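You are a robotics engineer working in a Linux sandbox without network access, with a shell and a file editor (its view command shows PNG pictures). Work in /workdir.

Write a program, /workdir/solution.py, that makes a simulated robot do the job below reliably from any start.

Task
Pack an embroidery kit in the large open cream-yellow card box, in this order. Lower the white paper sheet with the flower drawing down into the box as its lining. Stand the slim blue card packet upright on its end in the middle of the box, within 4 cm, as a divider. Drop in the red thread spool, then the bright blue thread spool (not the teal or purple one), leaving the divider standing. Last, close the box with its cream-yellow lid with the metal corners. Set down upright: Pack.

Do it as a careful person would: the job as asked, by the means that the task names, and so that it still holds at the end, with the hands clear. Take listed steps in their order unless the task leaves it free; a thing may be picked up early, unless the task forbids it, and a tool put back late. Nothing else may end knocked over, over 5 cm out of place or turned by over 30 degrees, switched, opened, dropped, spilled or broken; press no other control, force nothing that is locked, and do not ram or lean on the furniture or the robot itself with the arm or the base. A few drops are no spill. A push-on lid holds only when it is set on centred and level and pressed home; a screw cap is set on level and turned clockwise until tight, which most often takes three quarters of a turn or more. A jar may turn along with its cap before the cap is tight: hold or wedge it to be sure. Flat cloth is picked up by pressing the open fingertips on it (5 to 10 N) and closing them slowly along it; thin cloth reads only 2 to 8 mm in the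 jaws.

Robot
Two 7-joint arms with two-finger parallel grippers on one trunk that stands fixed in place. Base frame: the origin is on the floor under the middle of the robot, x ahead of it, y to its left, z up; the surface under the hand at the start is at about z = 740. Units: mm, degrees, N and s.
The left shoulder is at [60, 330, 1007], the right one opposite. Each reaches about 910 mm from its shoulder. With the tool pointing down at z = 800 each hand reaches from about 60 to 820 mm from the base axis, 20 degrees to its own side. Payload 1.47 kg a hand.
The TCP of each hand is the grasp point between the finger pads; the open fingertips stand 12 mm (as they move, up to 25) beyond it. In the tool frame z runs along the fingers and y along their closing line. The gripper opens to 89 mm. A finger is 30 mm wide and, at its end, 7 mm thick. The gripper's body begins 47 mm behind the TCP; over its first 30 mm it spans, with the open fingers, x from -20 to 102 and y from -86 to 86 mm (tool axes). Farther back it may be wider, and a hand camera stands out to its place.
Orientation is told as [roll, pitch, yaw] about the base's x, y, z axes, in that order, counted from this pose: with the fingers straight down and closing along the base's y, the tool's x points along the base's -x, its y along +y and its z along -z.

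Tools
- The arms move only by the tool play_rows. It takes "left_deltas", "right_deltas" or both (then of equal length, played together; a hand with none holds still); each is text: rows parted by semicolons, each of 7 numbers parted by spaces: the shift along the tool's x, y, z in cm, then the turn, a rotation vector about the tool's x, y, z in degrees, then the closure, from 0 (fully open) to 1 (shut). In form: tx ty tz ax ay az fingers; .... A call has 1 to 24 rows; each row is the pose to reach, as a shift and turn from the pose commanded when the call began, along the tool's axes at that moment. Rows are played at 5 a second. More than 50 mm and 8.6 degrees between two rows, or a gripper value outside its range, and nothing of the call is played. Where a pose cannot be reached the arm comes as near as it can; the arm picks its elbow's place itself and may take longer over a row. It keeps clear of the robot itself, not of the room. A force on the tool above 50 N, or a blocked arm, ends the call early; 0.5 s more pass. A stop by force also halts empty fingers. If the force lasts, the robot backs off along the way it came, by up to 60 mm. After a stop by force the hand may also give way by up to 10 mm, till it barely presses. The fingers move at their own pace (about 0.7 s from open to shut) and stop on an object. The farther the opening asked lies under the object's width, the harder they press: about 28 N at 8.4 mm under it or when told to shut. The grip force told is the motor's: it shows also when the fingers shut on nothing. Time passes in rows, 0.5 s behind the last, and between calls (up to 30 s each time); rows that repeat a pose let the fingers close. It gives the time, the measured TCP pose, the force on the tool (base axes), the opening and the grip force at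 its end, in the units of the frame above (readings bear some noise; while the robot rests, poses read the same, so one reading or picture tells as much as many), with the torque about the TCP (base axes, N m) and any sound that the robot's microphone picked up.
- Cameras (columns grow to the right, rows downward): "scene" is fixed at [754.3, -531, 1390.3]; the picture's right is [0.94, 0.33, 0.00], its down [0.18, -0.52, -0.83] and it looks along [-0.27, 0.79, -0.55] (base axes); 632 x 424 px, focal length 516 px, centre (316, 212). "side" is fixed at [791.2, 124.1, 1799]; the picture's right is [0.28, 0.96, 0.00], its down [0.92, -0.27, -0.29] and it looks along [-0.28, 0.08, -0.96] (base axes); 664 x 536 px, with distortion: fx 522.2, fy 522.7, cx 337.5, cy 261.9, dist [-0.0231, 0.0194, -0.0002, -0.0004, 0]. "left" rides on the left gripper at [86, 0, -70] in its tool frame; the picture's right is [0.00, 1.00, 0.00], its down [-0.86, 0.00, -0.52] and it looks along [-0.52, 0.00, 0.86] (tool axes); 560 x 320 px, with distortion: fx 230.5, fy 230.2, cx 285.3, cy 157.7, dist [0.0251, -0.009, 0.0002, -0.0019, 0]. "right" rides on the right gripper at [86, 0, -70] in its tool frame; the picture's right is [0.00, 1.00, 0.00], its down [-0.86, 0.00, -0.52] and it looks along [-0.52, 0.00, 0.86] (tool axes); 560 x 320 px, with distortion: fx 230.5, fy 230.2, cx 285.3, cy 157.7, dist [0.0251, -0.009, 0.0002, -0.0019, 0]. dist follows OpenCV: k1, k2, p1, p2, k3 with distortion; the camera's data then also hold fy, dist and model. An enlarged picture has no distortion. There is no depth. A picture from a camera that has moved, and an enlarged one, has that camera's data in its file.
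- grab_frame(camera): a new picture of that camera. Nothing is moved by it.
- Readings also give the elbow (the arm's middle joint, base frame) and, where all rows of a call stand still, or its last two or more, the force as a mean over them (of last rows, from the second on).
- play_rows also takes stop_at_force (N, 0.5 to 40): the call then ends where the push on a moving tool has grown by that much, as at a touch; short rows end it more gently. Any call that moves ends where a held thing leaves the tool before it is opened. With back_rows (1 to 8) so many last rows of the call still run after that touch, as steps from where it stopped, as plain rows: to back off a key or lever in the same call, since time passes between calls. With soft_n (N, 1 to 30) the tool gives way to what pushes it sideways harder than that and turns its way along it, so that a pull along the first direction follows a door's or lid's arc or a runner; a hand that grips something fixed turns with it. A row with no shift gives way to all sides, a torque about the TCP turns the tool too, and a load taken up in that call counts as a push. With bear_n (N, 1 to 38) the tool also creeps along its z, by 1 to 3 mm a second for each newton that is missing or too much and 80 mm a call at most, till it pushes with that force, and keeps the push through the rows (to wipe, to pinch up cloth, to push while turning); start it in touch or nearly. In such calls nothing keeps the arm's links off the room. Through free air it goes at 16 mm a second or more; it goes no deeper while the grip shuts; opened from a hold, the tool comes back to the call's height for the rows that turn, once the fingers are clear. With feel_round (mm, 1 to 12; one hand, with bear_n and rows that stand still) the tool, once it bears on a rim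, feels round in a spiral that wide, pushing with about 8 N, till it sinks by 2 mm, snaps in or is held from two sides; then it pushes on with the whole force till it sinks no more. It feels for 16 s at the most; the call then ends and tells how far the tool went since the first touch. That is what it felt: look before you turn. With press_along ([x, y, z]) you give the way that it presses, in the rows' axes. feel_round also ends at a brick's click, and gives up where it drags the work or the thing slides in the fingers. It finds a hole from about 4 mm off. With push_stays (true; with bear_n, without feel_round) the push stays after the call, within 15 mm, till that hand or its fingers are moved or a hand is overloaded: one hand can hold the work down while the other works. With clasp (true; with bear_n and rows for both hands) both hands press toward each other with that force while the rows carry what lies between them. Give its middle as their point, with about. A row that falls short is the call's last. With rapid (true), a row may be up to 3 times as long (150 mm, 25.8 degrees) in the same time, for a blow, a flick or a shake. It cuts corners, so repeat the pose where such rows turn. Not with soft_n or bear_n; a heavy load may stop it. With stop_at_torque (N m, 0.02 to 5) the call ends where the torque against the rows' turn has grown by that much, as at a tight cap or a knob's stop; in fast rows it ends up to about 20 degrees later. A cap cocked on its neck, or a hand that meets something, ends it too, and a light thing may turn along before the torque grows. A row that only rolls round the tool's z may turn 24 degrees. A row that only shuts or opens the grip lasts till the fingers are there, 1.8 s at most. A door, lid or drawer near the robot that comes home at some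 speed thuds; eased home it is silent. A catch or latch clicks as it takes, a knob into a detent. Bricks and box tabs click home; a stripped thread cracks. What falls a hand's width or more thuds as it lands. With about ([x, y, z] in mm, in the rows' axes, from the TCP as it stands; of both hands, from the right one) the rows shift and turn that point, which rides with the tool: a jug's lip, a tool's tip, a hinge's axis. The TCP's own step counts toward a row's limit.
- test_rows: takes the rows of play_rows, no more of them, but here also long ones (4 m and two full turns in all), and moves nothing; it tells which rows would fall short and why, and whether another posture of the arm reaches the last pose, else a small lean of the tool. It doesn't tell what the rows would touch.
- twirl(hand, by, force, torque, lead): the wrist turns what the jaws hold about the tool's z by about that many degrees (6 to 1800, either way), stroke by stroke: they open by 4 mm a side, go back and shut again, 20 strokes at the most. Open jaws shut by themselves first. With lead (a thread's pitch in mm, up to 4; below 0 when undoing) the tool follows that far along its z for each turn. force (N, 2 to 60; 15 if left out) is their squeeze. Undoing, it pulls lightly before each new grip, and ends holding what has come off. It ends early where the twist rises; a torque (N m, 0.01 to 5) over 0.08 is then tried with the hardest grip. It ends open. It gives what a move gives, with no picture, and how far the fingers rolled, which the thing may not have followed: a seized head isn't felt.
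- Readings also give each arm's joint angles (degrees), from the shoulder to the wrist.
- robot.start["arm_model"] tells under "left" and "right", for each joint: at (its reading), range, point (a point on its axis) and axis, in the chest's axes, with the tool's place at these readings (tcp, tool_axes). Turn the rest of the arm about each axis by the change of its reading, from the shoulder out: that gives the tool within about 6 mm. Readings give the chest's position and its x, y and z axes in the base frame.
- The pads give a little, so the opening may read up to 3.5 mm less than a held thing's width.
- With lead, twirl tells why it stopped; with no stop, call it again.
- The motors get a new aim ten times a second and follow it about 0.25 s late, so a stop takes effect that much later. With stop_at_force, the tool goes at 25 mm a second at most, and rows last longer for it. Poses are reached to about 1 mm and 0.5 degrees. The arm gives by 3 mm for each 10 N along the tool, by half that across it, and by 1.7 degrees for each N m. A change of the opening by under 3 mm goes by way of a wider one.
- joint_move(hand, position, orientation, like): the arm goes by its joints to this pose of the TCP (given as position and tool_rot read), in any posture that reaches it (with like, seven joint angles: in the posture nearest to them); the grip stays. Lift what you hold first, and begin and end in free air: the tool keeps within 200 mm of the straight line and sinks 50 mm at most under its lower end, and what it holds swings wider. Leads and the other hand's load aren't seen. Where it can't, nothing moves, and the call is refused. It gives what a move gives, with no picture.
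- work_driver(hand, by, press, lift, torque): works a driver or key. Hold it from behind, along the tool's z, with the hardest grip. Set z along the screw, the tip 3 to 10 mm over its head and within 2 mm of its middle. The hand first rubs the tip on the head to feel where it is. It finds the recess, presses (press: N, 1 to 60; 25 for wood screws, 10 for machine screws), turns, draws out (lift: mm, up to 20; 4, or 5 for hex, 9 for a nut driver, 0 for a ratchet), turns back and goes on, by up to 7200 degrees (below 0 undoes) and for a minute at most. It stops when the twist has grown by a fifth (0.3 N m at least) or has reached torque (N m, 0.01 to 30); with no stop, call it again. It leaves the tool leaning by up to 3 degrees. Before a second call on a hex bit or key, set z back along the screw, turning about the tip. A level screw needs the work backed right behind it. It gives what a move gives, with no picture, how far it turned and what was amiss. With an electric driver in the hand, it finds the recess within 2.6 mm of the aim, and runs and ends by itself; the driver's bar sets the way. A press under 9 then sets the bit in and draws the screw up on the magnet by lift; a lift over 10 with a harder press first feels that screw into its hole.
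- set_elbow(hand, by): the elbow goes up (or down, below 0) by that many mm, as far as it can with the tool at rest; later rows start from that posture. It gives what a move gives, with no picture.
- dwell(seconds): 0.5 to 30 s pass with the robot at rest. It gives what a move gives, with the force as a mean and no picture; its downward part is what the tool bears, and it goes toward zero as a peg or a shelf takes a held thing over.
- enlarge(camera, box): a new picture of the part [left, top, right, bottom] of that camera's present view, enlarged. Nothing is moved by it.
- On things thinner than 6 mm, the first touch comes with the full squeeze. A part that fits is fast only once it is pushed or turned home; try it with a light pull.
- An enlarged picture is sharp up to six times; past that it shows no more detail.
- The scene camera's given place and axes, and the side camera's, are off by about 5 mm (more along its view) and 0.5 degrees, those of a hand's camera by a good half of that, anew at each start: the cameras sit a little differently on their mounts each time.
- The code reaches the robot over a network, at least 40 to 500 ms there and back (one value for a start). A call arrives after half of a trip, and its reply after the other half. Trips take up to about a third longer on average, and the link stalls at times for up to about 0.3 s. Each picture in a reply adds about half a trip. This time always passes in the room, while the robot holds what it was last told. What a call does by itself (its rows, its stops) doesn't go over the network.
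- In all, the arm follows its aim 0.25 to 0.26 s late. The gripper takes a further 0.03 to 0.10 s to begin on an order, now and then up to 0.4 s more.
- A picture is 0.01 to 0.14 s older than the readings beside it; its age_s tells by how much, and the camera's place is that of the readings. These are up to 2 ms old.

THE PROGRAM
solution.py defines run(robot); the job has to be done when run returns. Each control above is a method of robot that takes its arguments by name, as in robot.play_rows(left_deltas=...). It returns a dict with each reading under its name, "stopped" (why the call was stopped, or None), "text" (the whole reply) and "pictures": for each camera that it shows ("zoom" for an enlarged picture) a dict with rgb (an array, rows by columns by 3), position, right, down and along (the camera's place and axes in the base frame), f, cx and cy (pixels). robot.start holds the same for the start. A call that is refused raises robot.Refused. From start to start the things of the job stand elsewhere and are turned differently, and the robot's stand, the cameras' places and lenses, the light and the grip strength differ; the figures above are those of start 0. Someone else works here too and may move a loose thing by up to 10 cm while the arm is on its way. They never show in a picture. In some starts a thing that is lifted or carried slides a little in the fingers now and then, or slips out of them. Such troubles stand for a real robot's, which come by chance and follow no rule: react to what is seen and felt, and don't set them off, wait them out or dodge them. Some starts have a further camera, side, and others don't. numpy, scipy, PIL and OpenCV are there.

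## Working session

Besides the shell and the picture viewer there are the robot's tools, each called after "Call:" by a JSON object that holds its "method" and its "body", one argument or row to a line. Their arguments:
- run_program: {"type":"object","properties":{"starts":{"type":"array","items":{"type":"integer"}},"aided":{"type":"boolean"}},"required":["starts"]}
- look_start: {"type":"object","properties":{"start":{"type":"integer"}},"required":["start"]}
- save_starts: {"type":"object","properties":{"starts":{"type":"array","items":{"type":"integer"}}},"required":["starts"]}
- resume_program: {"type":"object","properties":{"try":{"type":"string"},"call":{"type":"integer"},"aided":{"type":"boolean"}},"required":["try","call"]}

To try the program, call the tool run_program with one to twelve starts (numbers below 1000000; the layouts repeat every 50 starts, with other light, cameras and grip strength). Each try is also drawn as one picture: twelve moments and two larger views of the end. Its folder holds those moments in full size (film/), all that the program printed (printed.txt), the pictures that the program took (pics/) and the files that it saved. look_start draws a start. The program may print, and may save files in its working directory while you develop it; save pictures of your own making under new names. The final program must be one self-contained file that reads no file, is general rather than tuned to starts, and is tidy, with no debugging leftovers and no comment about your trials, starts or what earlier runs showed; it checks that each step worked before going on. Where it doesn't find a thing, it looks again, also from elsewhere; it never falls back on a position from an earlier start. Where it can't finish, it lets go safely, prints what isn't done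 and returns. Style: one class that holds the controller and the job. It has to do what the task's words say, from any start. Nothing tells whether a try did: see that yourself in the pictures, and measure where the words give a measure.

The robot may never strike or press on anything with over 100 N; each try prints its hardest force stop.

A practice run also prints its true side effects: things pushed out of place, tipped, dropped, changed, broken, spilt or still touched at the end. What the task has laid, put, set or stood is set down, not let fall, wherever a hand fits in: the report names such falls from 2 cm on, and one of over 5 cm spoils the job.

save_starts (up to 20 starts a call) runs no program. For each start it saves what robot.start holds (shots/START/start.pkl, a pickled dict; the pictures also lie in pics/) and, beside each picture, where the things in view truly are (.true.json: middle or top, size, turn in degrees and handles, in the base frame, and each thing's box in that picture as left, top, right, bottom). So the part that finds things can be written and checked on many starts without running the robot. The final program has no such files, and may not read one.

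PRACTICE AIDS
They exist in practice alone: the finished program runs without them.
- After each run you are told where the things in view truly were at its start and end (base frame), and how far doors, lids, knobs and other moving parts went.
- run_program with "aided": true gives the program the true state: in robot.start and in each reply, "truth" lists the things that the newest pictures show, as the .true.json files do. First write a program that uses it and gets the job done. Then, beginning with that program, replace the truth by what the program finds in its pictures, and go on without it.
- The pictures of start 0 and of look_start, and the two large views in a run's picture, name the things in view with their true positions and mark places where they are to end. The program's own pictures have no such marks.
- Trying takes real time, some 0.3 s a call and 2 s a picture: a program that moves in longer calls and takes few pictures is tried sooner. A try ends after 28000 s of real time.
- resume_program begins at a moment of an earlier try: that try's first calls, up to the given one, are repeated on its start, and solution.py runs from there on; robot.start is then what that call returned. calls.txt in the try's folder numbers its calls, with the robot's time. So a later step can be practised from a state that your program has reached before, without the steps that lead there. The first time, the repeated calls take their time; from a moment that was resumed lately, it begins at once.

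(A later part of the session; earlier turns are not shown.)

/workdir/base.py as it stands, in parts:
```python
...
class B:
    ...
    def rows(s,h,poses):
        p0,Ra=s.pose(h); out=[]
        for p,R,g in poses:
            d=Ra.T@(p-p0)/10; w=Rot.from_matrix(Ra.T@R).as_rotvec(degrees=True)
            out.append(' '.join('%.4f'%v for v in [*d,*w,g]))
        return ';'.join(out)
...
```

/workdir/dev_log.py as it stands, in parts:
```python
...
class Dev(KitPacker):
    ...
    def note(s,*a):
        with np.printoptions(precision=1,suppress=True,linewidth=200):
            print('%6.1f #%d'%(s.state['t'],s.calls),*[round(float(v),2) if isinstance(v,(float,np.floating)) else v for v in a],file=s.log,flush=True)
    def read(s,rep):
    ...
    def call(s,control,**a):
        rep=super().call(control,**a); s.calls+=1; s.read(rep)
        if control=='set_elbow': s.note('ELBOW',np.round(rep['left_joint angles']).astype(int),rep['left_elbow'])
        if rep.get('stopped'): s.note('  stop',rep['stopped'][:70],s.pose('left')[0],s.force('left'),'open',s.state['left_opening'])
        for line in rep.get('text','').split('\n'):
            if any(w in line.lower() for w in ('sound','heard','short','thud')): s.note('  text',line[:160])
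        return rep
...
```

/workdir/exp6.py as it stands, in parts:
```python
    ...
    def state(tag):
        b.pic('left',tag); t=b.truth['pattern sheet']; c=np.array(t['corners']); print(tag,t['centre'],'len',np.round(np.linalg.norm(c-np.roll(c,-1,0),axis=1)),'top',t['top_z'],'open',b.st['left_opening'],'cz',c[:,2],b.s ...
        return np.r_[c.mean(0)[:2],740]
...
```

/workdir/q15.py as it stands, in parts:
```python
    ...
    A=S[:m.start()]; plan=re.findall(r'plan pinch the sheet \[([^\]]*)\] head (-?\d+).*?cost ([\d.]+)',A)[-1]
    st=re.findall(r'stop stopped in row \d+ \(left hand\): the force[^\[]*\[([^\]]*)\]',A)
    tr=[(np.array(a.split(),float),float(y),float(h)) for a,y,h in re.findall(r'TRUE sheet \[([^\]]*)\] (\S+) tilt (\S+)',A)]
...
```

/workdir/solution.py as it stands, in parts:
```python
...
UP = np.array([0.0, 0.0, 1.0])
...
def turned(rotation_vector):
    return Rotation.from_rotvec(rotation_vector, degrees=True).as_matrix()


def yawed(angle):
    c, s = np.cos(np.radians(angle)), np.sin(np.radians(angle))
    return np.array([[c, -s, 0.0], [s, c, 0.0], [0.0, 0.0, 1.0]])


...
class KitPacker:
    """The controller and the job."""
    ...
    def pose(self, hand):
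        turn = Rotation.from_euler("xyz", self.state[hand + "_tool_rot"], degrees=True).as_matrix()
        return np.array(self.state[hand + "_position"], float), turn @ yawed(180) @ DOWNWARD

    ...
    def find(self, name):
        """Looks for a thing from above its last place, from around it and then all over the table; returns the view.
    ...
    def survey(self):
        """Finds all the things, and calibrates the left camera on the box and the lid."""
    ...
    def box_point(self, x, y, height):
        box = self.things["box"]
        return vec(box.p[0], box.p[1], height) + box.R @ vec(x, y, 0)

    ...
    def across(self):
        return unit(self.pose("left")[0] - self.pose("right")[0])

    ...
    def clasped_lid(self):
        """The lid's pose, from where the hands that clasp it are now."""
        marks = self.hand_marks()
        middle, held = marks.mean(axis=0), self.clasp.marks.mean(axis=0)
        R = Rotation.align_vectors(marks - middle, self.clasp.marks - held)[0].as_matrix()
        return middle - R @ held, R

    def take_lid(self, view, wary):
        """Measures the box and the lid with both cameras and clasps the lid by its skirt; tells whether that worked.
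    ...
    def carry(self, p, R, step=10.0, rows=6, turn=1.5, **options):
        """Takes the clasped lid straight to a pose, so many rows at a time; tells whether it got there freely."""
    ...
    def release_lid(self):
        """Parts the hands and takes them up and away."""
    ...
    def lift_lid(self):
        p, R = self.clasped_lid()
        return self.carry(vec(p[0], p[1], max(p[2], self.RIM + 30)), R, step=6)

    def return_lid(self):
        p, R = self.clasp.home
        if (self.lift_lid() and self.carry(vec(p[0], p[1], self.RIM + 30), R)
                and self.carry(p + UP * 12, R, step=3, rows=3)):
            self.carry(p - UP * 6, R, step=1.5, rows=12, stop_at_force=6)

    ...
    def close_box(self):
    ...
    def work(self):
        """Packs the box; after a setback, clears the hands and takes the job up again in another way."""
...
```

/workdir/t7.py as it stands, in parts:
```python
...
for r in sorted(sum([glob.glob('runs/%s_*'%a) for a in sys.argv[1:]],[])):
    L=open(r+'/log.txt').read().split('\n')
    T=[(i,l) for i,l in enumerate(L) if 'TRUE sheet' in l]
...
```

```bash
cd /workdir && grep -l "nest\|carry" runs/*/log.txt | wc -l; grep -H "left the tool" runs/*/log.txt | sed 's/stop stopped in//; s/the held thing left the tool; the comma//; s/runs\///; s/\/log.txt//' | awk '{$1=$1};1' | cut -c1-130 | head -70
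```

```text
105
011_start0: 65.8 row 10 (left hand): nded pose is now the [660.9 363.8 988. ] [ 1. -1.5 -1.6] open 0.0
011_start0: 231.0 row 4 (right hand): nded pose is now the [705.8 401.9 863.5] [0.1 0.9 0.4] open 63.9
011_start38: 222.2 row 4 (left hand): nded pose is now the [723.4 356.1 858.8] [ 0.7 1.7 -1.5] open 63.7
012_start1: 227.3 row 3 (left hand): nded pose is now the [646.3 292.9 922.9] [ 0. -0.3 -0.1] open 66.9
012_start1: 227.3 carry [727.9 132.6 893. ] [ 4.9 8.2 -1. ] 0.5 [ 0.3 -1.6 -0.8] 349.3 stopped in row 3 (left hand): nded pose is 
012_start10: 224.9 row 4 (left hand): nded pose is now the [735.7 381.9 854.4] [-1. 0.4 0.1] open 63.6
012_start14: 218.7 row 4 (left hand): nded pose is now the [699.1 321.7 859.1] [-0.5 1.5 -0.1] open 64.0
012_start2: 260.4 row 4 (right hand): nded pose is now the [715.4 240. 861.1] [0.2 1.5 0.3] open 63.9
012_start23: 244.8 row 3 (right hand): nded pose is now the [650.6 397.2 867.3] [ 0.5 0.5 -0.2] open 63.6
012_start3: 218.3 row 4 (right hand): nded pose is now the [695.9 352.6 865.3] [0.5 1.9 0.5] open 63.9
012_start33: 232.3 row 3 (right hand): nded pose is now the [717.6 264.3 868. ] [ 0.1 0. -0.3] open 63.7
012_start39: 230.3 row 3 (right hand): nded pose is now the [719.3 326.5 868.3] [ 1.1 0.8 -0.5] open 64.0
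012_start5: 219.8 row 4 (right hand): nded pose is now the [676.3 294.1 920.7] [-0.3 1.2 -1.7] open 63.4
012_start5: 219.8 carry [708.1 118. 892.5] [-41.9 -23. -1.5] 0.7 [-2. 1. -1.9] 352.4 stopped in row 4 (right hand): nded pose is n
012_start7: 93.3 row 6 (left hand): nded pose is now the [478. 234.7 777.6] [-0.8 -0.2 0.9] open 34.4
012_start7: 301.1 row 4 (right hand): nded pose is now the [717. 342.6 856.8] [-0.5 0.5 -0.3] open 63.4
014_start5: 216.7 row 10 (right hand): nded pose is now th [639.4 270.5 921.3] [-1.3 1.8 -1.2] open 63.7
014_start5: 216.7 carry [671.2 94.2 893.4] [-9.4 -3.8 -0.6] 1.9 [-1.1 -0.1 -1.9] 353.2 stopped in row 10 (right hand): nded pose i
019_start2: 123.3 #44 row 20 (left hand): [691.8 151.9 986.6] [-0.7 -2.7 -0.9] open 0.1
020_start0: 98.6 #43 row 8 (left hand): n [564.3 536.1 987.8] [-0.7 0.5 0.2] open 0.0
020_start0: 99.4 #44 row 1 (left hand): n [564.9 534.7 987.6] [ 0.6 -1.7 -0.1] open 0.0
020_start0: 321.7 #152 row 6 (right hand): [674.8 378.2 921.2] [-0.2 1.2 -0.3] open 64.1
020_start20: 298.9 #144 row 3 (left hand): n [660.1 320.6 857. ] [0.4 2.4 1.4] open 62.9
020_start23: 394.6 #181 row 4 (right hand): [617.1 388.5 926. ] [ 0.7 -1.7 0.6] open 63.6
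022_start0: 69.2 #35 row 6 (right hand): [655.3 366.5 921.5] [-0.5 1.9 -2. ] open 63.9
022_start0:stopped in row 6 (right hand): nded pose is now the measured one
022_start23: 92.9 #47 row 6 (right hand): [612. 359.1 926.5] [ 0.1 -0.2 0.7] open 64.3
022_start23:stopped in row 6 (right hand): nded pose is now the measured one
023_start0: 68.0 #35 row 6 (right hand): [665.9 374.3 921.5] [-1.2 1.2 -1.3] open 64.0
023_start23: 83.9 #38 row 6 (right hand): [626.6 329.7 924.7] [ 0. 0.1 -0.1] open 63.9
024_start23: 109.6 #56 row 4 (right hand): [650.5 396.7 863.7] [-1.4 0.1 0.7] open 63.9
025_start13: 103.7 #44 row 11 (left hand): [662.8 344.1 989.3] [ 0.3 -1.8 -0.2] open 0.0
025_start17: 316.3 #137 row 4 (right hand): [683.2 364. 862. ] [-0.3 2.4 0.2] open 63.6
025_start3: 98.4 #44 row 7 (left hand): n [411.1 443.8 988.6] [ 0.1 -0.7 0.4] open 0.0
028_start1: 55.3 #24 row 6 (left hand): n [475.6 251.2 770.8] [ 0.1 -0.5 0.6] open 34.4
028_start18: 10.6 #6 row 5 (left hand): n [431.6 300.3 760.2] [-0.6 -0.3 2. ] open 67.3
030_start18: 108.3 #45 row 18 (left hand): [605.7 238.2 989.5] [-0.2 -0.9 -0.5] open 0.0
030_start18: 135.2 #56 row 5 (left hand): n [588.7 393.2 990.1] [0.1 0. 0.4] open 0.0
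030_start25: 398.3 #177 row 4 (right hand): [648.7 329. 863.5] [ 0.4 0.6 -0.1] open 63.9
030_start28: 168.1 #90 row 14 (left hand): [503.1 286.2 990.6] [ 0.2 -1.9 -1.3] open 0.0
030_start28: 200.2 #105 row 10 (left hand): [400.9 271.7 988.7] [ 0.3 -0.2 0.2] open 0.0
030_start31: 103.6 #44 row 8 (left hand): n [340.8 508.2 990.6] [-0.5 0.7 -0.3] open 0.2
032_start1: 135.6 #61 row 3 (left hand): n [720.2 127.7 991.3] [-1. -1.3 0.7] open 33.5
032_start7: 75.9 #35 row 10 (left hand): [727.3 170. 795.4] [ 0.3 0.8 -0.5] open 33.9
035_start35: 139.8 #52 row 10 (left hand): [520. 263.4 990.7] [-0.4 -2.9 -0.4] open 0.0
035_start35: 227.6 #89 row 8 (left hand): n [369.8 245.6 984.5] [-0.3 0.8 0.1] open 0.0
035_start38: 108.0 #46 row 8 (left hand): n [576.1 255.5 993. ] [-0.1 0.4 0.2] open 0.0
035_start38: 130.7 #60 row 8 (left hand): n [577.6 252.4 977.7] [-0.5 0.4 1.2] open 0.1
036_start24: 62.4 #23 row 11 (left hand): [428.2 248.9 839.4] [ 0. 0.4 -1. ] open 33.5
036_start24: 63.4 #24 row 1 (left hand): n [428.5 248.9 840.6] [0.1 0.3 0.6] open 34.3
036_start30: 73.9 #27 row 23 (left hand): [684.9 118.2 991. ] [-0.2 -0.2 -0.3] open 33.8
036_start30: 74.9 #28 row 1 (left hand): n [684.9 118.3 990.9] [0.5 0.1 0.5] open 33.8
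036_start30: 480.1 #201 row 14 (left hand): [422. 212.3 990.5] [-0.6 1.4 -0.1] open 0.1
036_start34: 152.7 #64 row 13 (left hand): [395.4 295.8 990.2] [-0.6 0.5 0. ] open 0.0
036_start34: 223.5 #100 row 21 (left hand): [382.1 282.4 860.1] [ 0.1 0.9 -0.2] open 0.0
036_start34: 321.8 #147 row 8 (left hand): n [524.1 244.7 988.1] [ 0.4 -1.3 -1.9] open 0.0
036_start34: 374.5 #177 row 13 (left hand): [574.3 223.3 989. ] [ 0.2 -0.6 -0.8] open 0.1
036_start38: 208.2 #97 row 7 (left hand): n [439.6 214.6 878.5] [ 0.4 -1.9 1.3] open 0.2
040_start13: 57.4 #23 row 11 (left hand): [430.2 299.5 818. ] [ 0.2 -0.4 0.1] open 36.3
040_start8: 198.0 #96 row 6 (left hand): n [313.4 327.1 774. ] [ 0.1 -0.1 -0.4] open 43.6
041_start21: 100.5 #47 row 1 (left hand): n [379.5 251.9 990. ] [ 0.2 0.7 -0.8] open 34.3
041_start21: 169.6 #85 row 11 (left hand): [421.5 281.1 839.3] [ 0. -0.6 0. ] open 34.0
041_start21: 201.0 #103 row 10 (left hand): [416.5 284.2 801.3] [ 0.1 0. -0.7] open 33.7
041_start21: 237.8 #122 row 11 (left hand): [411.9 288.4 827.8] [0.2 0.1 0.6] open 28.0
041_start21: 333.4 #171 row 10 (left hand): [398.4 301.1 797.1] [-0.6 -0.8 -0.4] open 28.0
041_start21: 428.0 #219 row 10 (left hand): [401.6 315.2 796.1] [-0.1 -0.3 -0.5] open 27.9
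041_start21: 521.5 #269 row 8 (left hand): n [408. 336.5 787.4] [ 0.4 -0.2 -0.2] open 31.9
043_start1: 22.8 #8 row 4 (left hand): n [477.3 297.2 771.2] [0.2 0.8 0.6] open 0.1
043_start2: 34.0 #7 row 4 (left hand): n [474.5 273.5 769.4] [-0.4 0.2 1.2] open 0.0
045_start19: 323.4 #146 row 3 (left hand): n [695.8 267.4 862.8] [ 1. 0.1 -0.4] open 64.0
```

```bash
cd /workdir && sed -n '120,126p' runs/060_start155/calls.txt | cut -c1-900; ls runs/060_start155 | head -8; ls runs/060_start155/film
```

```text
120 277.2 s play_rows
121 279.4 s play_rows
122 281.3 s play_rows
123 283.2 s play_rows
124 284.5 s play_rows
125 286.0 s play_rows
126 288.0 s play_rows
calls.txt
film
film.png
log.txt
pics
printed.txt
solution.py
v01_x_left.pkl
00_0s.png
01_22s.png
02_55s.png
03_84s.png
04_105s.png
05_124s.png
06_159s.png
07_189s.png
08_227s.png
09_271s.png
10_339s.png
11_379s.png
```

```bash
cd /workdir && cat > t11.py <<'EOF'
import glob,re,numpy as np
n=0; rows=[]
for r in sorted(glob.glob('runs/0*')):
    if int(r[5:8])<25: continue
    try: L=open(r+'/log.txt').read().split('\n')
    except OSError: continue
    plan=None; k=0; got=False
    for l in L:
        if 'namespace(side' in l: plan=re.sub(r'np.float64|namespace|[a-z]+=','',l.split(None,2)[2]); k=0; plan=tuple(round(float(x)) for x in re.findall(r'-?[\d.]+',plan))
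        m=re.search(r'carry \[([^\]]*)\] sq (\S+) \[[^\]]*\] d (\S+)',l)
        if m:
            k+=1; got=True; z=float(m.group(1).split()[2]); rows.append((r[5:],plan,k,z,float(m.group(2)),float(m.group(3))))
    n+=got
air=[x for x in rows if x[3]>845]
sq=np.array([x[4] for x in air]); print(n,'runs',len(air),'calls',np.percentile(sq,[0,0.5,2,50,98,100]))
for x in sorted(air,key=lambda x:x[4])[:12]: print(x)
from collections import Counter
print(Counter((x[1][0],)+x[1][1:4] for x in air if x[2]==1 and x[1]))
EOF
python t11.py; grep -n "carry" runs/022_start0/log.txt | tail -4 | cut -c1-200
```

```text
67 runs 1634 calls [-0.44   18.6266 19.483  21.91   23.0368 24.01  ]
('060_start155', (90, 40, 9, 30, 4, 4), 3, 893.8, -0.44, 352.92)
('045_start23', (0, 0, 0, 22, 88, 4), 10, 892.9, 17.8, 279.22)
('045_start33', (0, 0, 0, 15, 83, 3), 8, 892.1, 17.93, 275.71)
('045_start23', (0, 0, 0, 22, 88, 4), 12, 894.0, 18.15, 279.31)
('045_start25', (0, 0, 0, 22, 85, 3), 10, 893.1, 18.23, 279.66)
('030_start25', (0, 0, 0, 22, 85, 3), 9, 892.9, 18.54, 279.36)
('030_start25', (0, 0, 0, 22, 85, 3), 10, 893.4, 18.58, 279.16)
('045_start23', (0, 0, 0, 22, 88, 4), 9, 892.6, 18.61, 278.83)
('045_start33', (0, 0, 0, 15, 83, 3), 9, 893.2, 18.62, 275.93)
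('045_start39', (90, 25, 0, 15, -17, 6), 6, 895.2, 18.66, 344.94)
('046_start59', (0, 30, 5, 15, 95, 4), 9, 892.6, 18.85, 275.51)
('045_start33', (0, 0, 0, 15, 83, 3), 10, 893.8, 18.89, 275.64)
Counter({(90, 40, 9, 30): 9, (90, 0, 0, 30): 8, (90, 0, 0, 22): 7, (90, 25, 0, 22): 7, (270, -25, 0, 15): 5, (0, 0, 0, 22): 3, (90, 30, 5, 30): 3, (90, 30, 5, 22): 3, (90, 25, 0, 15): 3, (270, 0, 0, 30): 2, (270, 25, 0, 22): 2, (90, -25, 0, 22): 2, (90, 40, 9, 22): 2, (0, 30, 5, 15): 2, (270, 0, 0, 22): 2, (180, 25, 0, 22): 1, (90, -25, 0, 30): 1, (180, 30, 5, 15): 1, (180, 0, 0, 15): 1, (0, 0, 0, 15): 1, (270, -25, 0, 30): 1, (90, 25, 0, 30): 1, (0, 25, 0, 22): 1})
28:  64.0 #32 carry [574.6 100.7 894.6] sq 20.35 [ 0.1 -0.7  0. ] d 348.71 [  13   -1  -14  129   29   47 -112] [ 50   7 -26 122  31  38 -89] 420
30:  65.8 #33 carry [622.3 135.  894.2] sq 20.65 [-0.2 -0.7  0.1] d 348.5 [  10    8  -16  118   32   52 -116] [ 48  18 -24 109  34  43 -89] 472
32:  67.6 #34 carry [669.5 169.5 894.6] sq 21.65 [ 0.5 -0.3 -0.1] d 348.7 [   6   18  -17  105   33   57 -119] [ 44  28 -22  93  35  48 -86] 527
35:  69.2 #35 carry [698.5 191.7 893.7] sq 1.75 [-1.   0.3 -2.6] d 350.01 [   3   24  -16   96   34   60 -120] [ 42  36 -21  82  34  52 -84] 563
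```

```bash
cd /workdir && ls runs/060_start155/pics | wc -l; ls runs/060_start155/pics | tail -30 | tr '\n' ' '; ls x*.py; cat x14.py 2>/dev/null | head -40
```

```text
72
110_left.json 110_left.png 114_left.json 114_left.png 123_left.json 123_left.png 133_left.json 133_left.png 135_left.json 135_left.png 138_left.json 138_left.png 141_right.json 141_right.png 145_left.json 145_left.png 146_right.json 146_right.png 160_left.json 160_left.png 162_left.json 162_left.png 166_right.json 166_right.png 169_left.json 169_left.png 170_right.json 170_right.png 210_left.json 210_left.png x1.py
x10.py
x11.py
x12.py
x13.py
x14.py
x15.py
x16.py
x17.py
x18.py
x2.py
x3.py
x4.py
x5.py
x6.py
x7.py
x8.py
x9.py

class Only(Dev):
    def pack(s): pass
    def close_box(s): pass
    def calibrate(s,S):
        old=dict(s.mount); out=[]
        for keep in ((0,1,2),(0,1,2,3),(0,1,2,4),(0,1,2,3,4)):
            s.mount=dict(old); s.tolerance=4.0
            r=KitPacker.calibrate(s,[(S[0][0],S[0][1],[v for v in S[0][2] if v.n-1 in keep]),S[1]])
            out.append(np.round([*s.err('box',r[0])[:2],*s.err('lid',r[1])[:2]],1).tolist())
        print([v.n for v in S[0][2]],out)
        raise RuntimeError('end')
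    def give_up(s): pass
def run(robot):
    Only(robot).work()
```

```bash
cd /workdir && cat > x19.py <<'EOF'

class Only(Dev):
    def play(s,rows,pivot=None,**o):
        r=super().play(rows,pivot,**o)
        if pivot is not None: s.note('    joints',np.round(s.state['left_joint angles']).astype(int),np.round(s.state['right_joint angles']).astype(int),len(rows['left']))
        return r
    def pack(s):
        s.survey(); res=[]
        for i in range(3):
            view=s.find('lid'); ok=s.take_lid(view,False)
            for j in range(3):
                ok=ok and s.lift_lid()
                if ok and j==2: ok=s.carry(s.box_point(0,0,s.RIM+30),yawed(s.clasp.yaw))
                res.append(bool(ok))
                if not ok: break
                s.return_lid()
            s.release_lid(); res.append(np.round(s.truth['lid'].p).tolist())
        print(res); s.done=set(s.CONTENTS+('lid',))
def run(robot):
    d=Only(robot)
    try: d.work()
    except Exception as e:
        d.note(traceback.format_exc()); print('CRASH',repr(e))
EOF
cat src/*.py dev_log.py x19.py > solution.py && python -c "import solution"
```

```text
(no output)
```

Call:
{"method": "run_program", "body": {
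  "starts": [155,105,160,151],
  "aided": true
}}

```text
start 155: the program ran to its end; ended at 350 s after 200 calls; force stops 0; side effects: none; picture: runs/061_start155/film.png
truly, at the start (base frame, mm): pattern sheet middle [480.0, 250.0, 740.0]; cream storage box middle [755.0, 142.0, 802.0], turned -176.0 degrees; bead pack middle [660.0, 473.0, 795.0], turned 117.0 degrees; cream storage box top [755.0, 142.0, 744.0], turned -176.0 degrees; thread spool middle [450.0, 400.0, 755.0], turned -105.0 degrees; thread spool middle [450.0, 480.0, 755.0], turned -105.0 degrees; cream storage box lid middle [430.0, -50.0, 835.0], turned 0.0 degrees; archive box lid middle [430.0, -50.0, 806.0], turned 0.0 degrees; archive box middle [430.0, -50.0, 778.0], turned 0.0 degrees
truly, at the end (base frame, mm): pattern sheet middle [480.0, 250.0, 740.0]; cream storage box middle [755.0, 142.0, 802.0], turned -176.0 degrees; bead pack middle [660.0, 473.0, 795.0], turned 117.0 degrees; cream storage box top [755.0, 142.0, 744.0], turned -176.0 degrees; thread spool middle [450.0, 400.0, 755.0], turned -105.0 degrees; thread spool middle [450.0, 480.0, 755.0], turned -105.0 degrees; cream storage box lid middle [436.0, -50.0, 835.0], turned 1.0 degrees; lint roller middle [610.0, 660.0, 766.0], turned -85.0 degrees
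truly, parts that move: teal iron dial turns from 0 (shut) to 270 (open) degrees: 0 at the start, 0 to 0 on the way, 0 at the end
[True, False, [432.0, -50.0, 835.0], True, True, True, [434.0, -50.0, 835.0], True, True, True, [436.0, -50.0, 835.0]]
The kit is packed and the box is closed.

start 105: the program ran to its end; ended at 423 s after 238 calls; force stops 0; side effects: none; picture: runs/061_start105/film.png
truly, at the start (base frame, mm): pattern sheet middle [480.0, 250.0, 740.0]; cream storage box middle [755.0, 142.0, 802.0], turned -176.0 degrees; bead pack middle [660.0, 473.0, 795.0], turned 117.0 degrees; cream storage box top [755.0, 142.0, 744.0], turned -176.0 degrees; thread spool middle [450.0, 400.0, 755.0], turned -105.0 degrees; thread spool middle [450.0, 480.0, 755.0], turned -105.0 degrees; cream storage box lid middle [430.0, -50.0, 835.0], turned 0.0 degrees; archive box lid middle [430.0, -50.0, 806.0], turned 0.0 degrees; archive box middle [430.0, -50.0, 778.0], turned 0.0 degrees
truly, at the end (base frame, mm): pattern sheet middle [480.0, 250.0, 740.0]; cream storage box middle [689.0, 126.0, 802.0], turned -176.0 degrees; bead pack middle [660.0, 473.0, 795.0], turned 117.0 degrees; cream storage box top [689.0, 126.0, 744.0], turned -176.0 degrees; thread spool middle [450.0, 400.0, 755.0], turned -105.0 degrees; thread spool middle [450.0, 480.0, 755.0], turned -105.0 degrees; cream storage box lid middle [437.0, -48.0, 835.0], turned -1.0 degrees; lint roller middle [610.0, 660.0, 766.0], turned -85.0 degrees
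truly, parts that move: teal iron dial turns from 0 (shut) to 270 (open) degrees: 0 at the start, 0 to 0 on the way, 0 at the end
[True, True, True, [432.0, -50.0, 835.0], True, True, True, [435.0, -48.0, 835.0], True, True, True, [437.0, -48.0, 835.0]]
The kit is packed and the box is closed.

start 160: the program ran to its end; ended at 429 s after 236 calls; force stops 0; side effects: none; picture: runs/061_start160/film.png
truly, at the start (base frame, mm): pattern sheet middle [480.0, 250.0, 740.0]; cream storage box middle [769.0, 189.0, 802.0], turned 180.0 degrees; bead pack middle [600.0, 477.0, 795.0], turned -110.0 degrees; cream storage box top [769.0, 189.0, 744.0], turned 180.0 degrees; thread spool middle [450.0, 400.0, 755.0], turned -105.0 degrees; thread spool middle [450.0, 480.0, 755.0], turned -105.0 degrees; cream storage box lid middle [430.0, -50.0, 835.0], turned 0.0 degrees; archive box lid middle [430.0, -50.0, 806.0], turned 0.0 degrees; archive box middle [430.0, -50.0, 778.0], turned 0.0 degrees; lint roller middle [610.0, 660.0, 766.0], turned -85.0 degrees
truly, at the end (base frame, mm): pattern sheet middle [480.0, 250.0, 740.0]; cream storage box middle [769.0, 189.0, 802.0], turned 180.0 degrees; bead pack middle [600.0, 477.0, 795.0], turned -110.0 degrees; cream storage box top [769.0, 189.0, 744.0], turned 180.0 degrees; thread spool middle [450.0, 400.0, 755.0], turned -105.0 degrees; thread spool middle [450.0, 480.0, 755.0], turned -105.0 degrees; cream storage box lid middle [437.0, -51.0, 835.0], turned 0.0 degrees; lint roller middle [610.0, 660.0, 766.0], turned -85.0 degrees
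truly, parts that move: teal iron dial turns from 0 (shut) to 270 (open) degrees: 0 at the start, 0 to 0 on the way, 0 at the end
[True, True, True, [432.0, -50.0, 835.0], True, True, True, [435.0, -50.0, 835.0], True, True, True, [437.0, -51.0, 835.0]]
The kit is packed and the box is closed.

start 151: the program ran to its end; ended at 397 s after 234 calls; force stops 0; side effects: none; picture: runs/061_start151/film.png
truly, at the start (base frame, mm): pattern sheet middle [480.0, 250.0, 740.0]; cream storage box middle [729.0, 134.0, 802.0], turned 13.0 degrees; bead pack middle [428.0, 536.0, 795.0], turned 161.0 degrees; cream storage box top [729.0, 134.0, 744.0], turned 13.0 degrees; thread spool middle [450.0, 400.0, 755.0], turned -105.0 degrees; thread spool middle [450.0, 480.0, 755.0], turned -105.0 degrees; cream storage box lid middle [430.0, -50.0, 835.0], turned 0.0 degrees; archive box lid middle [430.0, -50.0, 806.0], turned 0.0 degrees; archive box middle [430.0, -50.0, 778.0], turned 0.0 degrees
truly, at the end (base frame, mm): pattern sheet middle [480.0, 250.0, 740.0]; cream storage box middle [729.0, 134.0, 802.0], turned 13.0 degrees; bead pack middle [428.0, 536.0, 795.0], turned 161.0 degrees; cream storage box top [729.0, 134.0, 744.0], turned 13.0 degrees; thread spool middle [450.0, 400.0, 755.0], turned -105.0 degrees; thread spool middle [450.0, 480.0, 755.0], turned -105.0 degrees; cream storage box lid middle [433.0, -42.0, 835.0], turned 0.0 degrees; lint roller middle [610.0, 660.0, 766.0], turned -85.0 degrees
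truly, parts that move: teal iron dial turns from 0 (shut) to 270 (open) degrees: 0 at the start, 0 to 0 on the way, 0 at the end
[True, True, True, [430.0, -47.0, 835.0], True, True, True, [432.0, -45.0, 835.0], True, True, True, [433.0, -42.0, 835.0]]
The kit is packed and the box is closed.
```

```bash
cd /workdir && grep -n "left the tool" runs/061_*/log.txt | cut -c1-200; grep -v "see \|plan " runs/061_start155/log.txt | awk '$1>55' | head -48 | cut -c1-180
```

```text
runs/061_start155/log.txt:37:  93.4 #47   stop stopped in row 3 (left hand): the held thing left the tool; the comman [389.8 125.6 916.6] [0.3 0.5 0.4] open 64.6
  71.8 #34 namespace(side=90, offset=40, lean=9, pitch=30, turn=np.float64(4.569226590476077), cost=np.float64(4.1902120120320205))
  76.8 #37 calib [-1.1 -0.4  0.   0.5] [-1.6 -0.1  0.   0.1] [-0.8 -0.7 -1.8 -0.1 -0.1 -0.1] [ 0.  -1.1 -2.8  0.1 -0.1 -0. ]
  87.2 #42    TRUE lid [431. -50. 869.] 0.0 tilt 1
  87.2 #42 carry [428.1 -50.  852.9] sq 21.65 [-0.6 -0.9 -1.2] d 352.21 [24 -6 -5] [-27   9  17] 64.9 64.7
  87.2 #42     joints [  48  -19  -23  158   41   24 -103] [  34  -26  -30  161   29   34 -110] 6
  89.0 #43    TRUE lid [432. -50. 905.] 0.0 tilt 1
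  89.0 #43 carry [429.2 -50.2 888.3] sq 21.14 [ 0.2  0.9 -1.8] d 352.11 [16  2 14] [-20   3   6] 64.6 64.3
  89.0 #43     joints [ 43 -24 -19 156  33  30 -94] [  30  -31  -27  158   24   41 -104] 6
  90.4 #44    TRUE lid [432. -50. 911.] 1.0 tilt 0
  90.4 #44 carry [427.1 -49.9 894.2] sq 20.55 [-0.4 -0.5 -0.9] d 351.5 [22  2 11] [-27   2  23] 64.6 65.2
  90.4 #44     joints [ 42 -25 -18 156  31  31 -92] [  30  -32  -27  158   24   42 -104] 1
  91.3 #45 carry [427.6 -49.9 894.4] sq 23.0 [ 1.2 -0.4 -0.4] d 351.3 [27 -2  7] [-22   8  20] 64.6 65.2
  91.3 #45     joints [ 42 -25 -18 156  30  31 -92] [  30  -32  -27  158   24   42 -104] 1
  92.3 #46    TRUE lid [433. -50. 911.] 1.0 tilt 1
  92.3 #46 carry [428.7 -49.8 894.5] sq 21.25 [-0.3  0.1 -0.3] d 351.6 [18  8 11] [-20  -1   0] 64.6 65.2
  92.3 #46     joints [ 42 -25 -18 156  31  31 -92] [  30  -31  -27  158   24   42 -104] 1
  93.4 #47    TRUE lid [432. -50. 835.] 1.0 tilt 0
  93.4 #47   stop stopped in row 3 (left hand): the held thing left the tool; the comman [389.8 125.6 916.6] [0.3 0.5 0.4] open 64.6
  93.4 #47 carry [429.3 -50.3 891.3] sq 0.25 [0.3 0.5 0.1] d 351.7 [-3  2  0] [-2  2  1] 64.6 63.7
  93.4 #47     joints [ 42 -24 -18 156  32  30 -93] [  30  -31  -27  158   24   42 -105] 3
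  94.3 #48 carry [429.7 -50.1 894.4] sq 0.15 [ 0.2  0.3 -0.6] d 340.5 [0 2 3] [1 1 2] 64.6 63.7
  94.3 #48     joints [ 42 -24 -18 156  32  30 -92] [  30  -31  -26  158   24   41 -104] 1
 120.1 #60 namespace(side=90, offset=40, lean=9, pitch=22, turn=np.float64(3.354728654182651), cost=np.float64(3.418429286587711))
 125.0 #63 calib [-0.7 -0.4  0.   0.5] [-1.4 -0.6  0.  -0. ] [-0.8 -0.3 -1.7 -0.1 -0.1 -0. ] [ 0.  -1.2 -2.9  0.1 -0.1 -0.1]
 136.0 #68    TRUE lid [434. -50. 868.] 1.0 tilt 1
 136.0 #68 carry [429.8 -50.  852.1] sq 22.4 [-0.8 -0.2 -0.8] d 348.44 [33  5 -3] [-30   4  19] 64.0 64.5
 136.0 #68     joints [ 46 -19 -18 158  22  24 -81] [ 30 -25 -22 160  20  34 -99] 6
 137.9 #69    TRUE lid [434. -50. 905.] 1.0 tilt 0
 137.9 #69 carry [430.6 -49.9 889. ] sq 21.74 [ 0.5  0.1 -0.8] d 348.62 [33 -8 -5] [-32  12   5] 64.0 64.5
 137.9 #69     joints [ 42 -24 -15 155  17  32 -76] [ 27 -30 -19 157  16  41 -94] 6
 138.8 #70    TRUE lid [435. -50. 910.] 1.0 tilt 0
 138.8 #70 carry [430.8 -49.7 893.9] sq 20.3 [-0.5 -0.4 -1.3] d 348.37 [ 29 -11   4] [-28  13  -8] 64.0 64.5
 138.8 #70     joints [ 42 -25 -15 154  16  33 -76] [ 27 -31 -19 157  16  42 -94] 1
 139.6 #71 carry [431.1 -49.5 894. ] sq 21.24 [ 0.   0.5 -1.3] d 348.38 [29 -6  5] [-28  11  -3] 64.0 64.5
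 139.6 #71     joints [ 42 -25 -15 154  16  33 -76] [ 27 -31 -19 156  16  42 -94] 1
 140.5 #72 carry [430.5 -49.9 894.3] sq 22.05 [-1.6 -0.1  0.3] d 348.48 [28 -4  4] [-30   8  -3] 64.0 64.5
 140.5 #72     joints [ 42 -25 -15 154  16  33 -76] [ 27 -31 -19 157  16  42 -94] 1
 141.8 #73    TRUE lid [434. -50. 902.] 1.0 tilt 0
 141.8 #73 carry [429.9 -50.  885.6] sq 22.31 [ 1.  -0.8  0. ] d 348.34 [ 33  -4 -11] [-34   6  11] 64.0 64.5
 141.8 #73     joints [ 42 -24 -16 156  17  31 -77] [ 27 -30 -19 157  16  40 -95] 3
 143.1 #74    TRUE lid [433. -50. 893.] 1.0 tilt 1
 143.1 #74 carry [429.6 -50.  876.6] sq 22.46 [ 0.  -0.9 -1.4] d 348.55 [33 -2 -5] [-33   9   9] 64.0 64.5
 143.1 #74     joints [ 43 -23 -16 156  18  29 -78] [ 28 -29 -20 158  17  38 -96] 3
 144.4 #75    TRUE lid [435. -50. 884.] 1.0 tilt 0
 144.4 #75 carry [431.2 -50.  868.2] sq 21.6 [ 0.6  0.6 -1.4] d 348.74 [28  1  7] [-26   2  -4] 64.0 64.5
 144.4 #75     joints [ 44 -21 -17 157  19  28 -79] [ 29 -27 -21 158  18  37 -97] 3
 145.6 #76    TRUE lid [435. -50. 876.] 1.0 tilt 0
 145.6 #76 carry [431.3 -49.7 859.6] sq 22.96 [ 0.  -0.3 -0.9] d 348.62 [27  0  7] [-28   4  -9] 64.0 64.5
```

```bash
cd /workdir && for s in 155 105 160 151; do echo $s; grep "namespace(side" runs/061_start$s/log.txt | cut -c1-80; done; cat > x20.py <<'EOF'

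class Only(Dev):
    def plan_clasp(s):
        r=KitPacker.plan_clasp(s); r.side,r.offset,r.lean,r.pitch=PLAN; s.note(r); return r
    def pack(s):
        s.survey(); res=[]
        for i in range(2):
            view=s.find('lid'); ok=s.take_lid(view,False); ok=ok and s.lift_lid(); n=0
            p,R=s.clasped_lid()
            while ok and n<30:
                ok=s.carry(p-UP*9*(n%2==0),R,step=3,rows=3); n+=1
            res.append((bool(ok),n))
            if ok: s.return_lid()
            s.release_lid()
        print(res); s.done=set(s.CONTENTS+('lid',))
PLAN=(90,40,9,30)
def run(robot):
    d=Only(robot)
    try: d.work()
    except Exception as e:
        d.note(traceback.format_exc()); print('CRASH',repr(e))
EOF
cat src/*.py dev_log.py x20.py > solution.py && python -c "import solution"
```

```text
155
  71.8 #34 namespace(side=90, offset=40, lean=9, pitch=30, turn=np.float64(4.569
 120.1 #60 namespace(side=90, offset=40, lean=9, pitch=22, turn=np.float64(3.354
 241.8 #133 namespace(side=90, offset=40, lean=9, pitch=22, turn=np.float64(3.07
105
  62.1 #23 namespace(side=90, offset=40, lean=9, pitch=30, turn=np.float64(4.497
 186.6 #97 namespace(side=90, offset=40, lean=9, pitch=30, turn=np.float64(4.106
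 311.9 #171 namespace(side=90, offset=40, lean=9, pitch=22, turn=np.float64(4.46
160
  59.5 #23 namespace(side=90, offset=40, lean=9, pitch=30, turn=np.float64(0.358
 189.7 #97 namespace(side=90, offset=40, lean=9, pitch=30, turn=np.float64(-0.11
 315.5 #169 namespace(side=90, offset=40, lean=9, pitch=30, turn=np.float64(-0.1
151
  57.3 #23 namespace(side=90, offset=40, lean=9, pitch=22, turn=np.float64(13.45
 175.8 #97 namespace(side=90, offset=40, lean=9, pitch=22, turn=np.float64(13.24
 292.4 #169 namespace(side=90, offset=40, lean=9, pitch=22, turn=np.float64(13.3
```

Call:
{"method": "run_program", "body": {
  "starts": [155,55,205,255],
  "aided": true
}}

```text
start 155: the program ran to its end; ended at 269 s after 168 calls; force stops 0; side effects: none; picture: runs/062_start155/film.png
truly, at the start (base frame, mm): pattern sheet middle [480.0, 250.0, 740.0]; cream storage box middle [755.0, 142.0, 802.0], turned -176.0 degrees; bead pack middle [660.0, 473.0, 795.0], turned 117.0 degrees; cream storage box top [755.0, 142.0, 744.0], turned -176.0 degrees; thread spool middle [450.0, 400.0, 755.0], turned -105.0 degrees; thread spool middle [450.0, 480.0, 755.0], turned -105.0 degrees; cream storage box lid middle [430.0, -50.0, 835.0], turned 0.0 degrees; archive box lid middle [430.0, -50.0, 806.0], turned 0.0 degrees; archive box middle [430.0, -50.0, 778.0], turned 0.0 degrees
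truly, at the end (base frame, mm): pattern sheet middle [480.0, 250.0, 740.0]; cream storage box middle [755.0, 142.0, 802.0], turned -176.0 degrees; bead pack middle [660.0, 473.0, 795.0], turned 117.0 degrees; cream storage box top [755.0, 142.0, 744.0], turned -176.0 degrees; thread spool middle [450.0, 400.0, 755.0], turned -105.0 degrees; thread spool middle [450.0, 480.0, 755.0], turned -105.0 degrees; cream storage box lid middle [440.0, -50.0, 835.0], turned 0.0 degrees; lint roller middle [610.0, 660.0, 766.0], turned -85.0 degrees
truly, parts that move: teal iron dial turns from 0 (shut) to 270 (open) degrees: 0 at the start, 0 to 0 on the way, 0 at the end
[(True, 30), (True, 30)]
The kit is packed and the box is closed.

start 55: the program ran to its end; ended at 260 s after 177 calls; force stops 0; side effects: none; picture: runs/062_start55/film.png
truly, at the start (base frame, mm): pattern sheet middle [480.0, 250.0, 740.0]; cream storage box middle [755.0, 142.0, 802.0], turned -176.0 degrees; bead pack middle [660.0, 473.0, 795.0], turned 117.0 degrees; cream storage box top [755.0, 142.0, 744.0], turned -176.0 degrees; thread spool middle [450.0, 400.0, 755.0], turned -105.0 degrees; thread spool middle [450.0, 480.0, 755.0], turned -105.0 degrees; cream storage box lid middle [430.0, -50.0, 835.0], turned 0.0 degrees; archive box lid middle [430.0, -50.0, 806.0], turned 0.0 degrees; archive box middle [430.0, -50.0, 778.0], turned 0.0 degrees
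truly, at the end (base frame, mm): pattern sheet middle [480.0, 250.0, 740.0]; cream storage box middle [755.0, 142.0, 802.0], turned -176.0 degrees; bead pack middle [660.0, 473.0, 795.0], turned 117.0 degrees; cream storage box top [755.0, 142.0, 744.0], turned -176.0 degrees; thread spool middle [450.0, 400.0, 755.0], turned -105.0 degrees; thread spool middle [450.0, 480.0, 755.0], turned -105.0 degrees; cream storage box lid middle [434.0, -45.0, 835.0], turned 0.0 degrees; lint roller middle [610.0, 660.0, 766.0], turned -85.0 degrees
truly, parts that move: teal iron dial turns from 0 (shut) to 270 (open) degrees: 0 at the start, 0 to 0 on the way, 0 at the end
[(True, 30), (True, 30)]
The kit is packed and the box is closed.

start 205: the program ran to its end; ended at 274 s after 174 calls; force stops 0; side effects: none; picture: runs/062_start205/film.png
truly, at the start (base frame, mm): pattern sheet middle [480.0, 250.0, 740.0]; cream storage box middle [755.0, 142.0, 802.0], turned -176.0 degrees; bead pack middle [660.0, 473.0, 795.0], turned 117.0 degrees; cream storage box top [755.0, 142.0, 744.0], turned -176.0 degrees; thread spool middle [450.0, 400.0, 755.0], turned -105.0 degrees; thread spool middle [450.0, 480.0, 755.0], turned -105.0 degrees; cream storage box lid middle [430.0, -50.0, 835.0], turned 0.0 degrees; archive box lid middle [430.0, -50.0, 806.0], turned 0.0 degrees; archive box middle [430.0, -50.0, 778.0], turned 0.0 degrees
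truly, at the end (base frame, mm): pattern sheet middle [480.0, 250.0, 740.0]; cream storage box middle [755.0, 142.0, 802.0], turned -176.0 degrees; bead pack middle [660.0, 473.0, 795.0], turned 117.0 degrees; cream storage box top [755.0, 142.0, 744.0], turned -176.0 degrees; thread spool middle [450.0, 400.0, 755.0], turned -105.0 degrees; thread spool middle [450.0, 480.0, 755.0], turned -105.0 degrees; cream storage box lid middle [437.0, -50.0, 835.0], turned 1.0 degrees; lint roller middle [610.0, 660.0, 766.0], turned -85.0 degrees
truly, parts that move: teal iron dial turns from 0 (shut) to 270 (open) degrees: 0 at the start, 0 to 0 on the way, 0 at the end
[(True, 30), (True, 30)]
The kit is packed and the box is closed.

start 255: the program ran to its end; ended at 240 s after 149 calls; force stops 0; side effects: none; picture: runs/062_start255/film.png
truly, at the start (base frame, mm): pattern sheet middle [480.0, 250.0, 740.0]; cream storage box middle [755.0, 142.0, 802.0], turned -176.0 degrees; bead pack middle [660.0, 473.0, 795.0], turned 117.0 degrees; cream storage box top [755.0, 142.0, 744.0], turned -176.0 degrees; thread spool middle [450.0, 400.0, 755.0], turned -105.0 degrees; thread spool middle [450.0, 480.0, 755.0], turned -105.0 degrees; cream storage box lid middle [430.0, -50.0, 835.0], turned 0.0 degrees; archive box lid middle [430.0, -50.0, 806.0], turned 0.0 degrees; archive box middle [430.0, -50.0, 778.0], turned 0.0 degrees; lint roller middle [610.0, 660.0, 766.0], turned -85.0 degrees
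truly, at the end (base frame, mm): pattern sheet middle [480.0, 250.0, 740.0]; cream storage box middle [755.0, 142.0, 802.0], turned -176.0 degrees; bead pack middle [660.0, 473.0, 795.0], turned 117.0 degrees; cream storage box top [755.0, 142.0, 744.0], turned -176.0 degrees; thread spool middle [450.0, 400.0, 755.0], turned -105.0 degrees; thread spool middle [450.0, 480.0, 755.0], turned -105.0 degrees; cream storage box lid middle [435.0, -50.0, 835.0], turned 0.0 degrees; lint roller middle [610.0, 660.0, 766.0], turned -85.0 degrees
truly, parts that move: teal iron dial turns from 0 (shut) to 270 (open) degrees: 0 at the start, 0 to 0 on the way, 0 at the end
[(True, 30), (True, 30)]
The kit is packed and the box is closed.
```

```bash
cd /workdir && cat > x21.py <<'EOF'

class Only(Dev):
    fell=False
    def carry(s,p,R,**o):
        p0,R0=s.clasped_lid()
        if s.fell or np.linalg.norm((p-p0)[:2])<100: return super().carry(p,R,**o)
        s.fell=True; rng=np.random.default_rng(int(s.truth['box'].p.sum()+s.truth['packet'].p.sum())+SEED); f=rng.uniform(*RANGE)
        swing=Rotation.from_matrix(R@R0.T).as_rotvec(degrees=True)
        super().carry(p0+(p-p0)*f,turned(swing*f)@R0); a=s.across()
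        s.play({h:[(s.pose(h)[0]+a*k*10,s.pose(h)[1],s.CLASP_GAP)]*4 for h,k in zip(s.HANDS,(1,-1))})
        s.call('dwell',seconds=1); t=s.truth['lid']; print('f %.2f'%f,'landed',t.p,'yaw',t.yaw,'tilt',t.tilt,end='; '); s.note('DROPPED',s.raw['lid']); return False
    def pack(s):
        if s.spare_place is None: s.survey()
        s.done=set(s.CONTENTS)
        try: s.close_box()
        finally: print('lid-box',s.truth['lid'].p-s.truth['box'].p,s.truth['lid'].tilt)
    def work(s):
        try: s.pack()
        except RuntimeError as e: print(e)
SEED=0; RANGE=(0.2,1.0)
def run(robot):
    d=Only(robot)
    try: d.work()
    except Exception as e:
        d.note(traceback.format_exc()); print('CRASH',repr(e))
EOF
cat src/*.py dev_log.py x21.py > solution.py && python -c "import solution"
```

```text
(no output)
```

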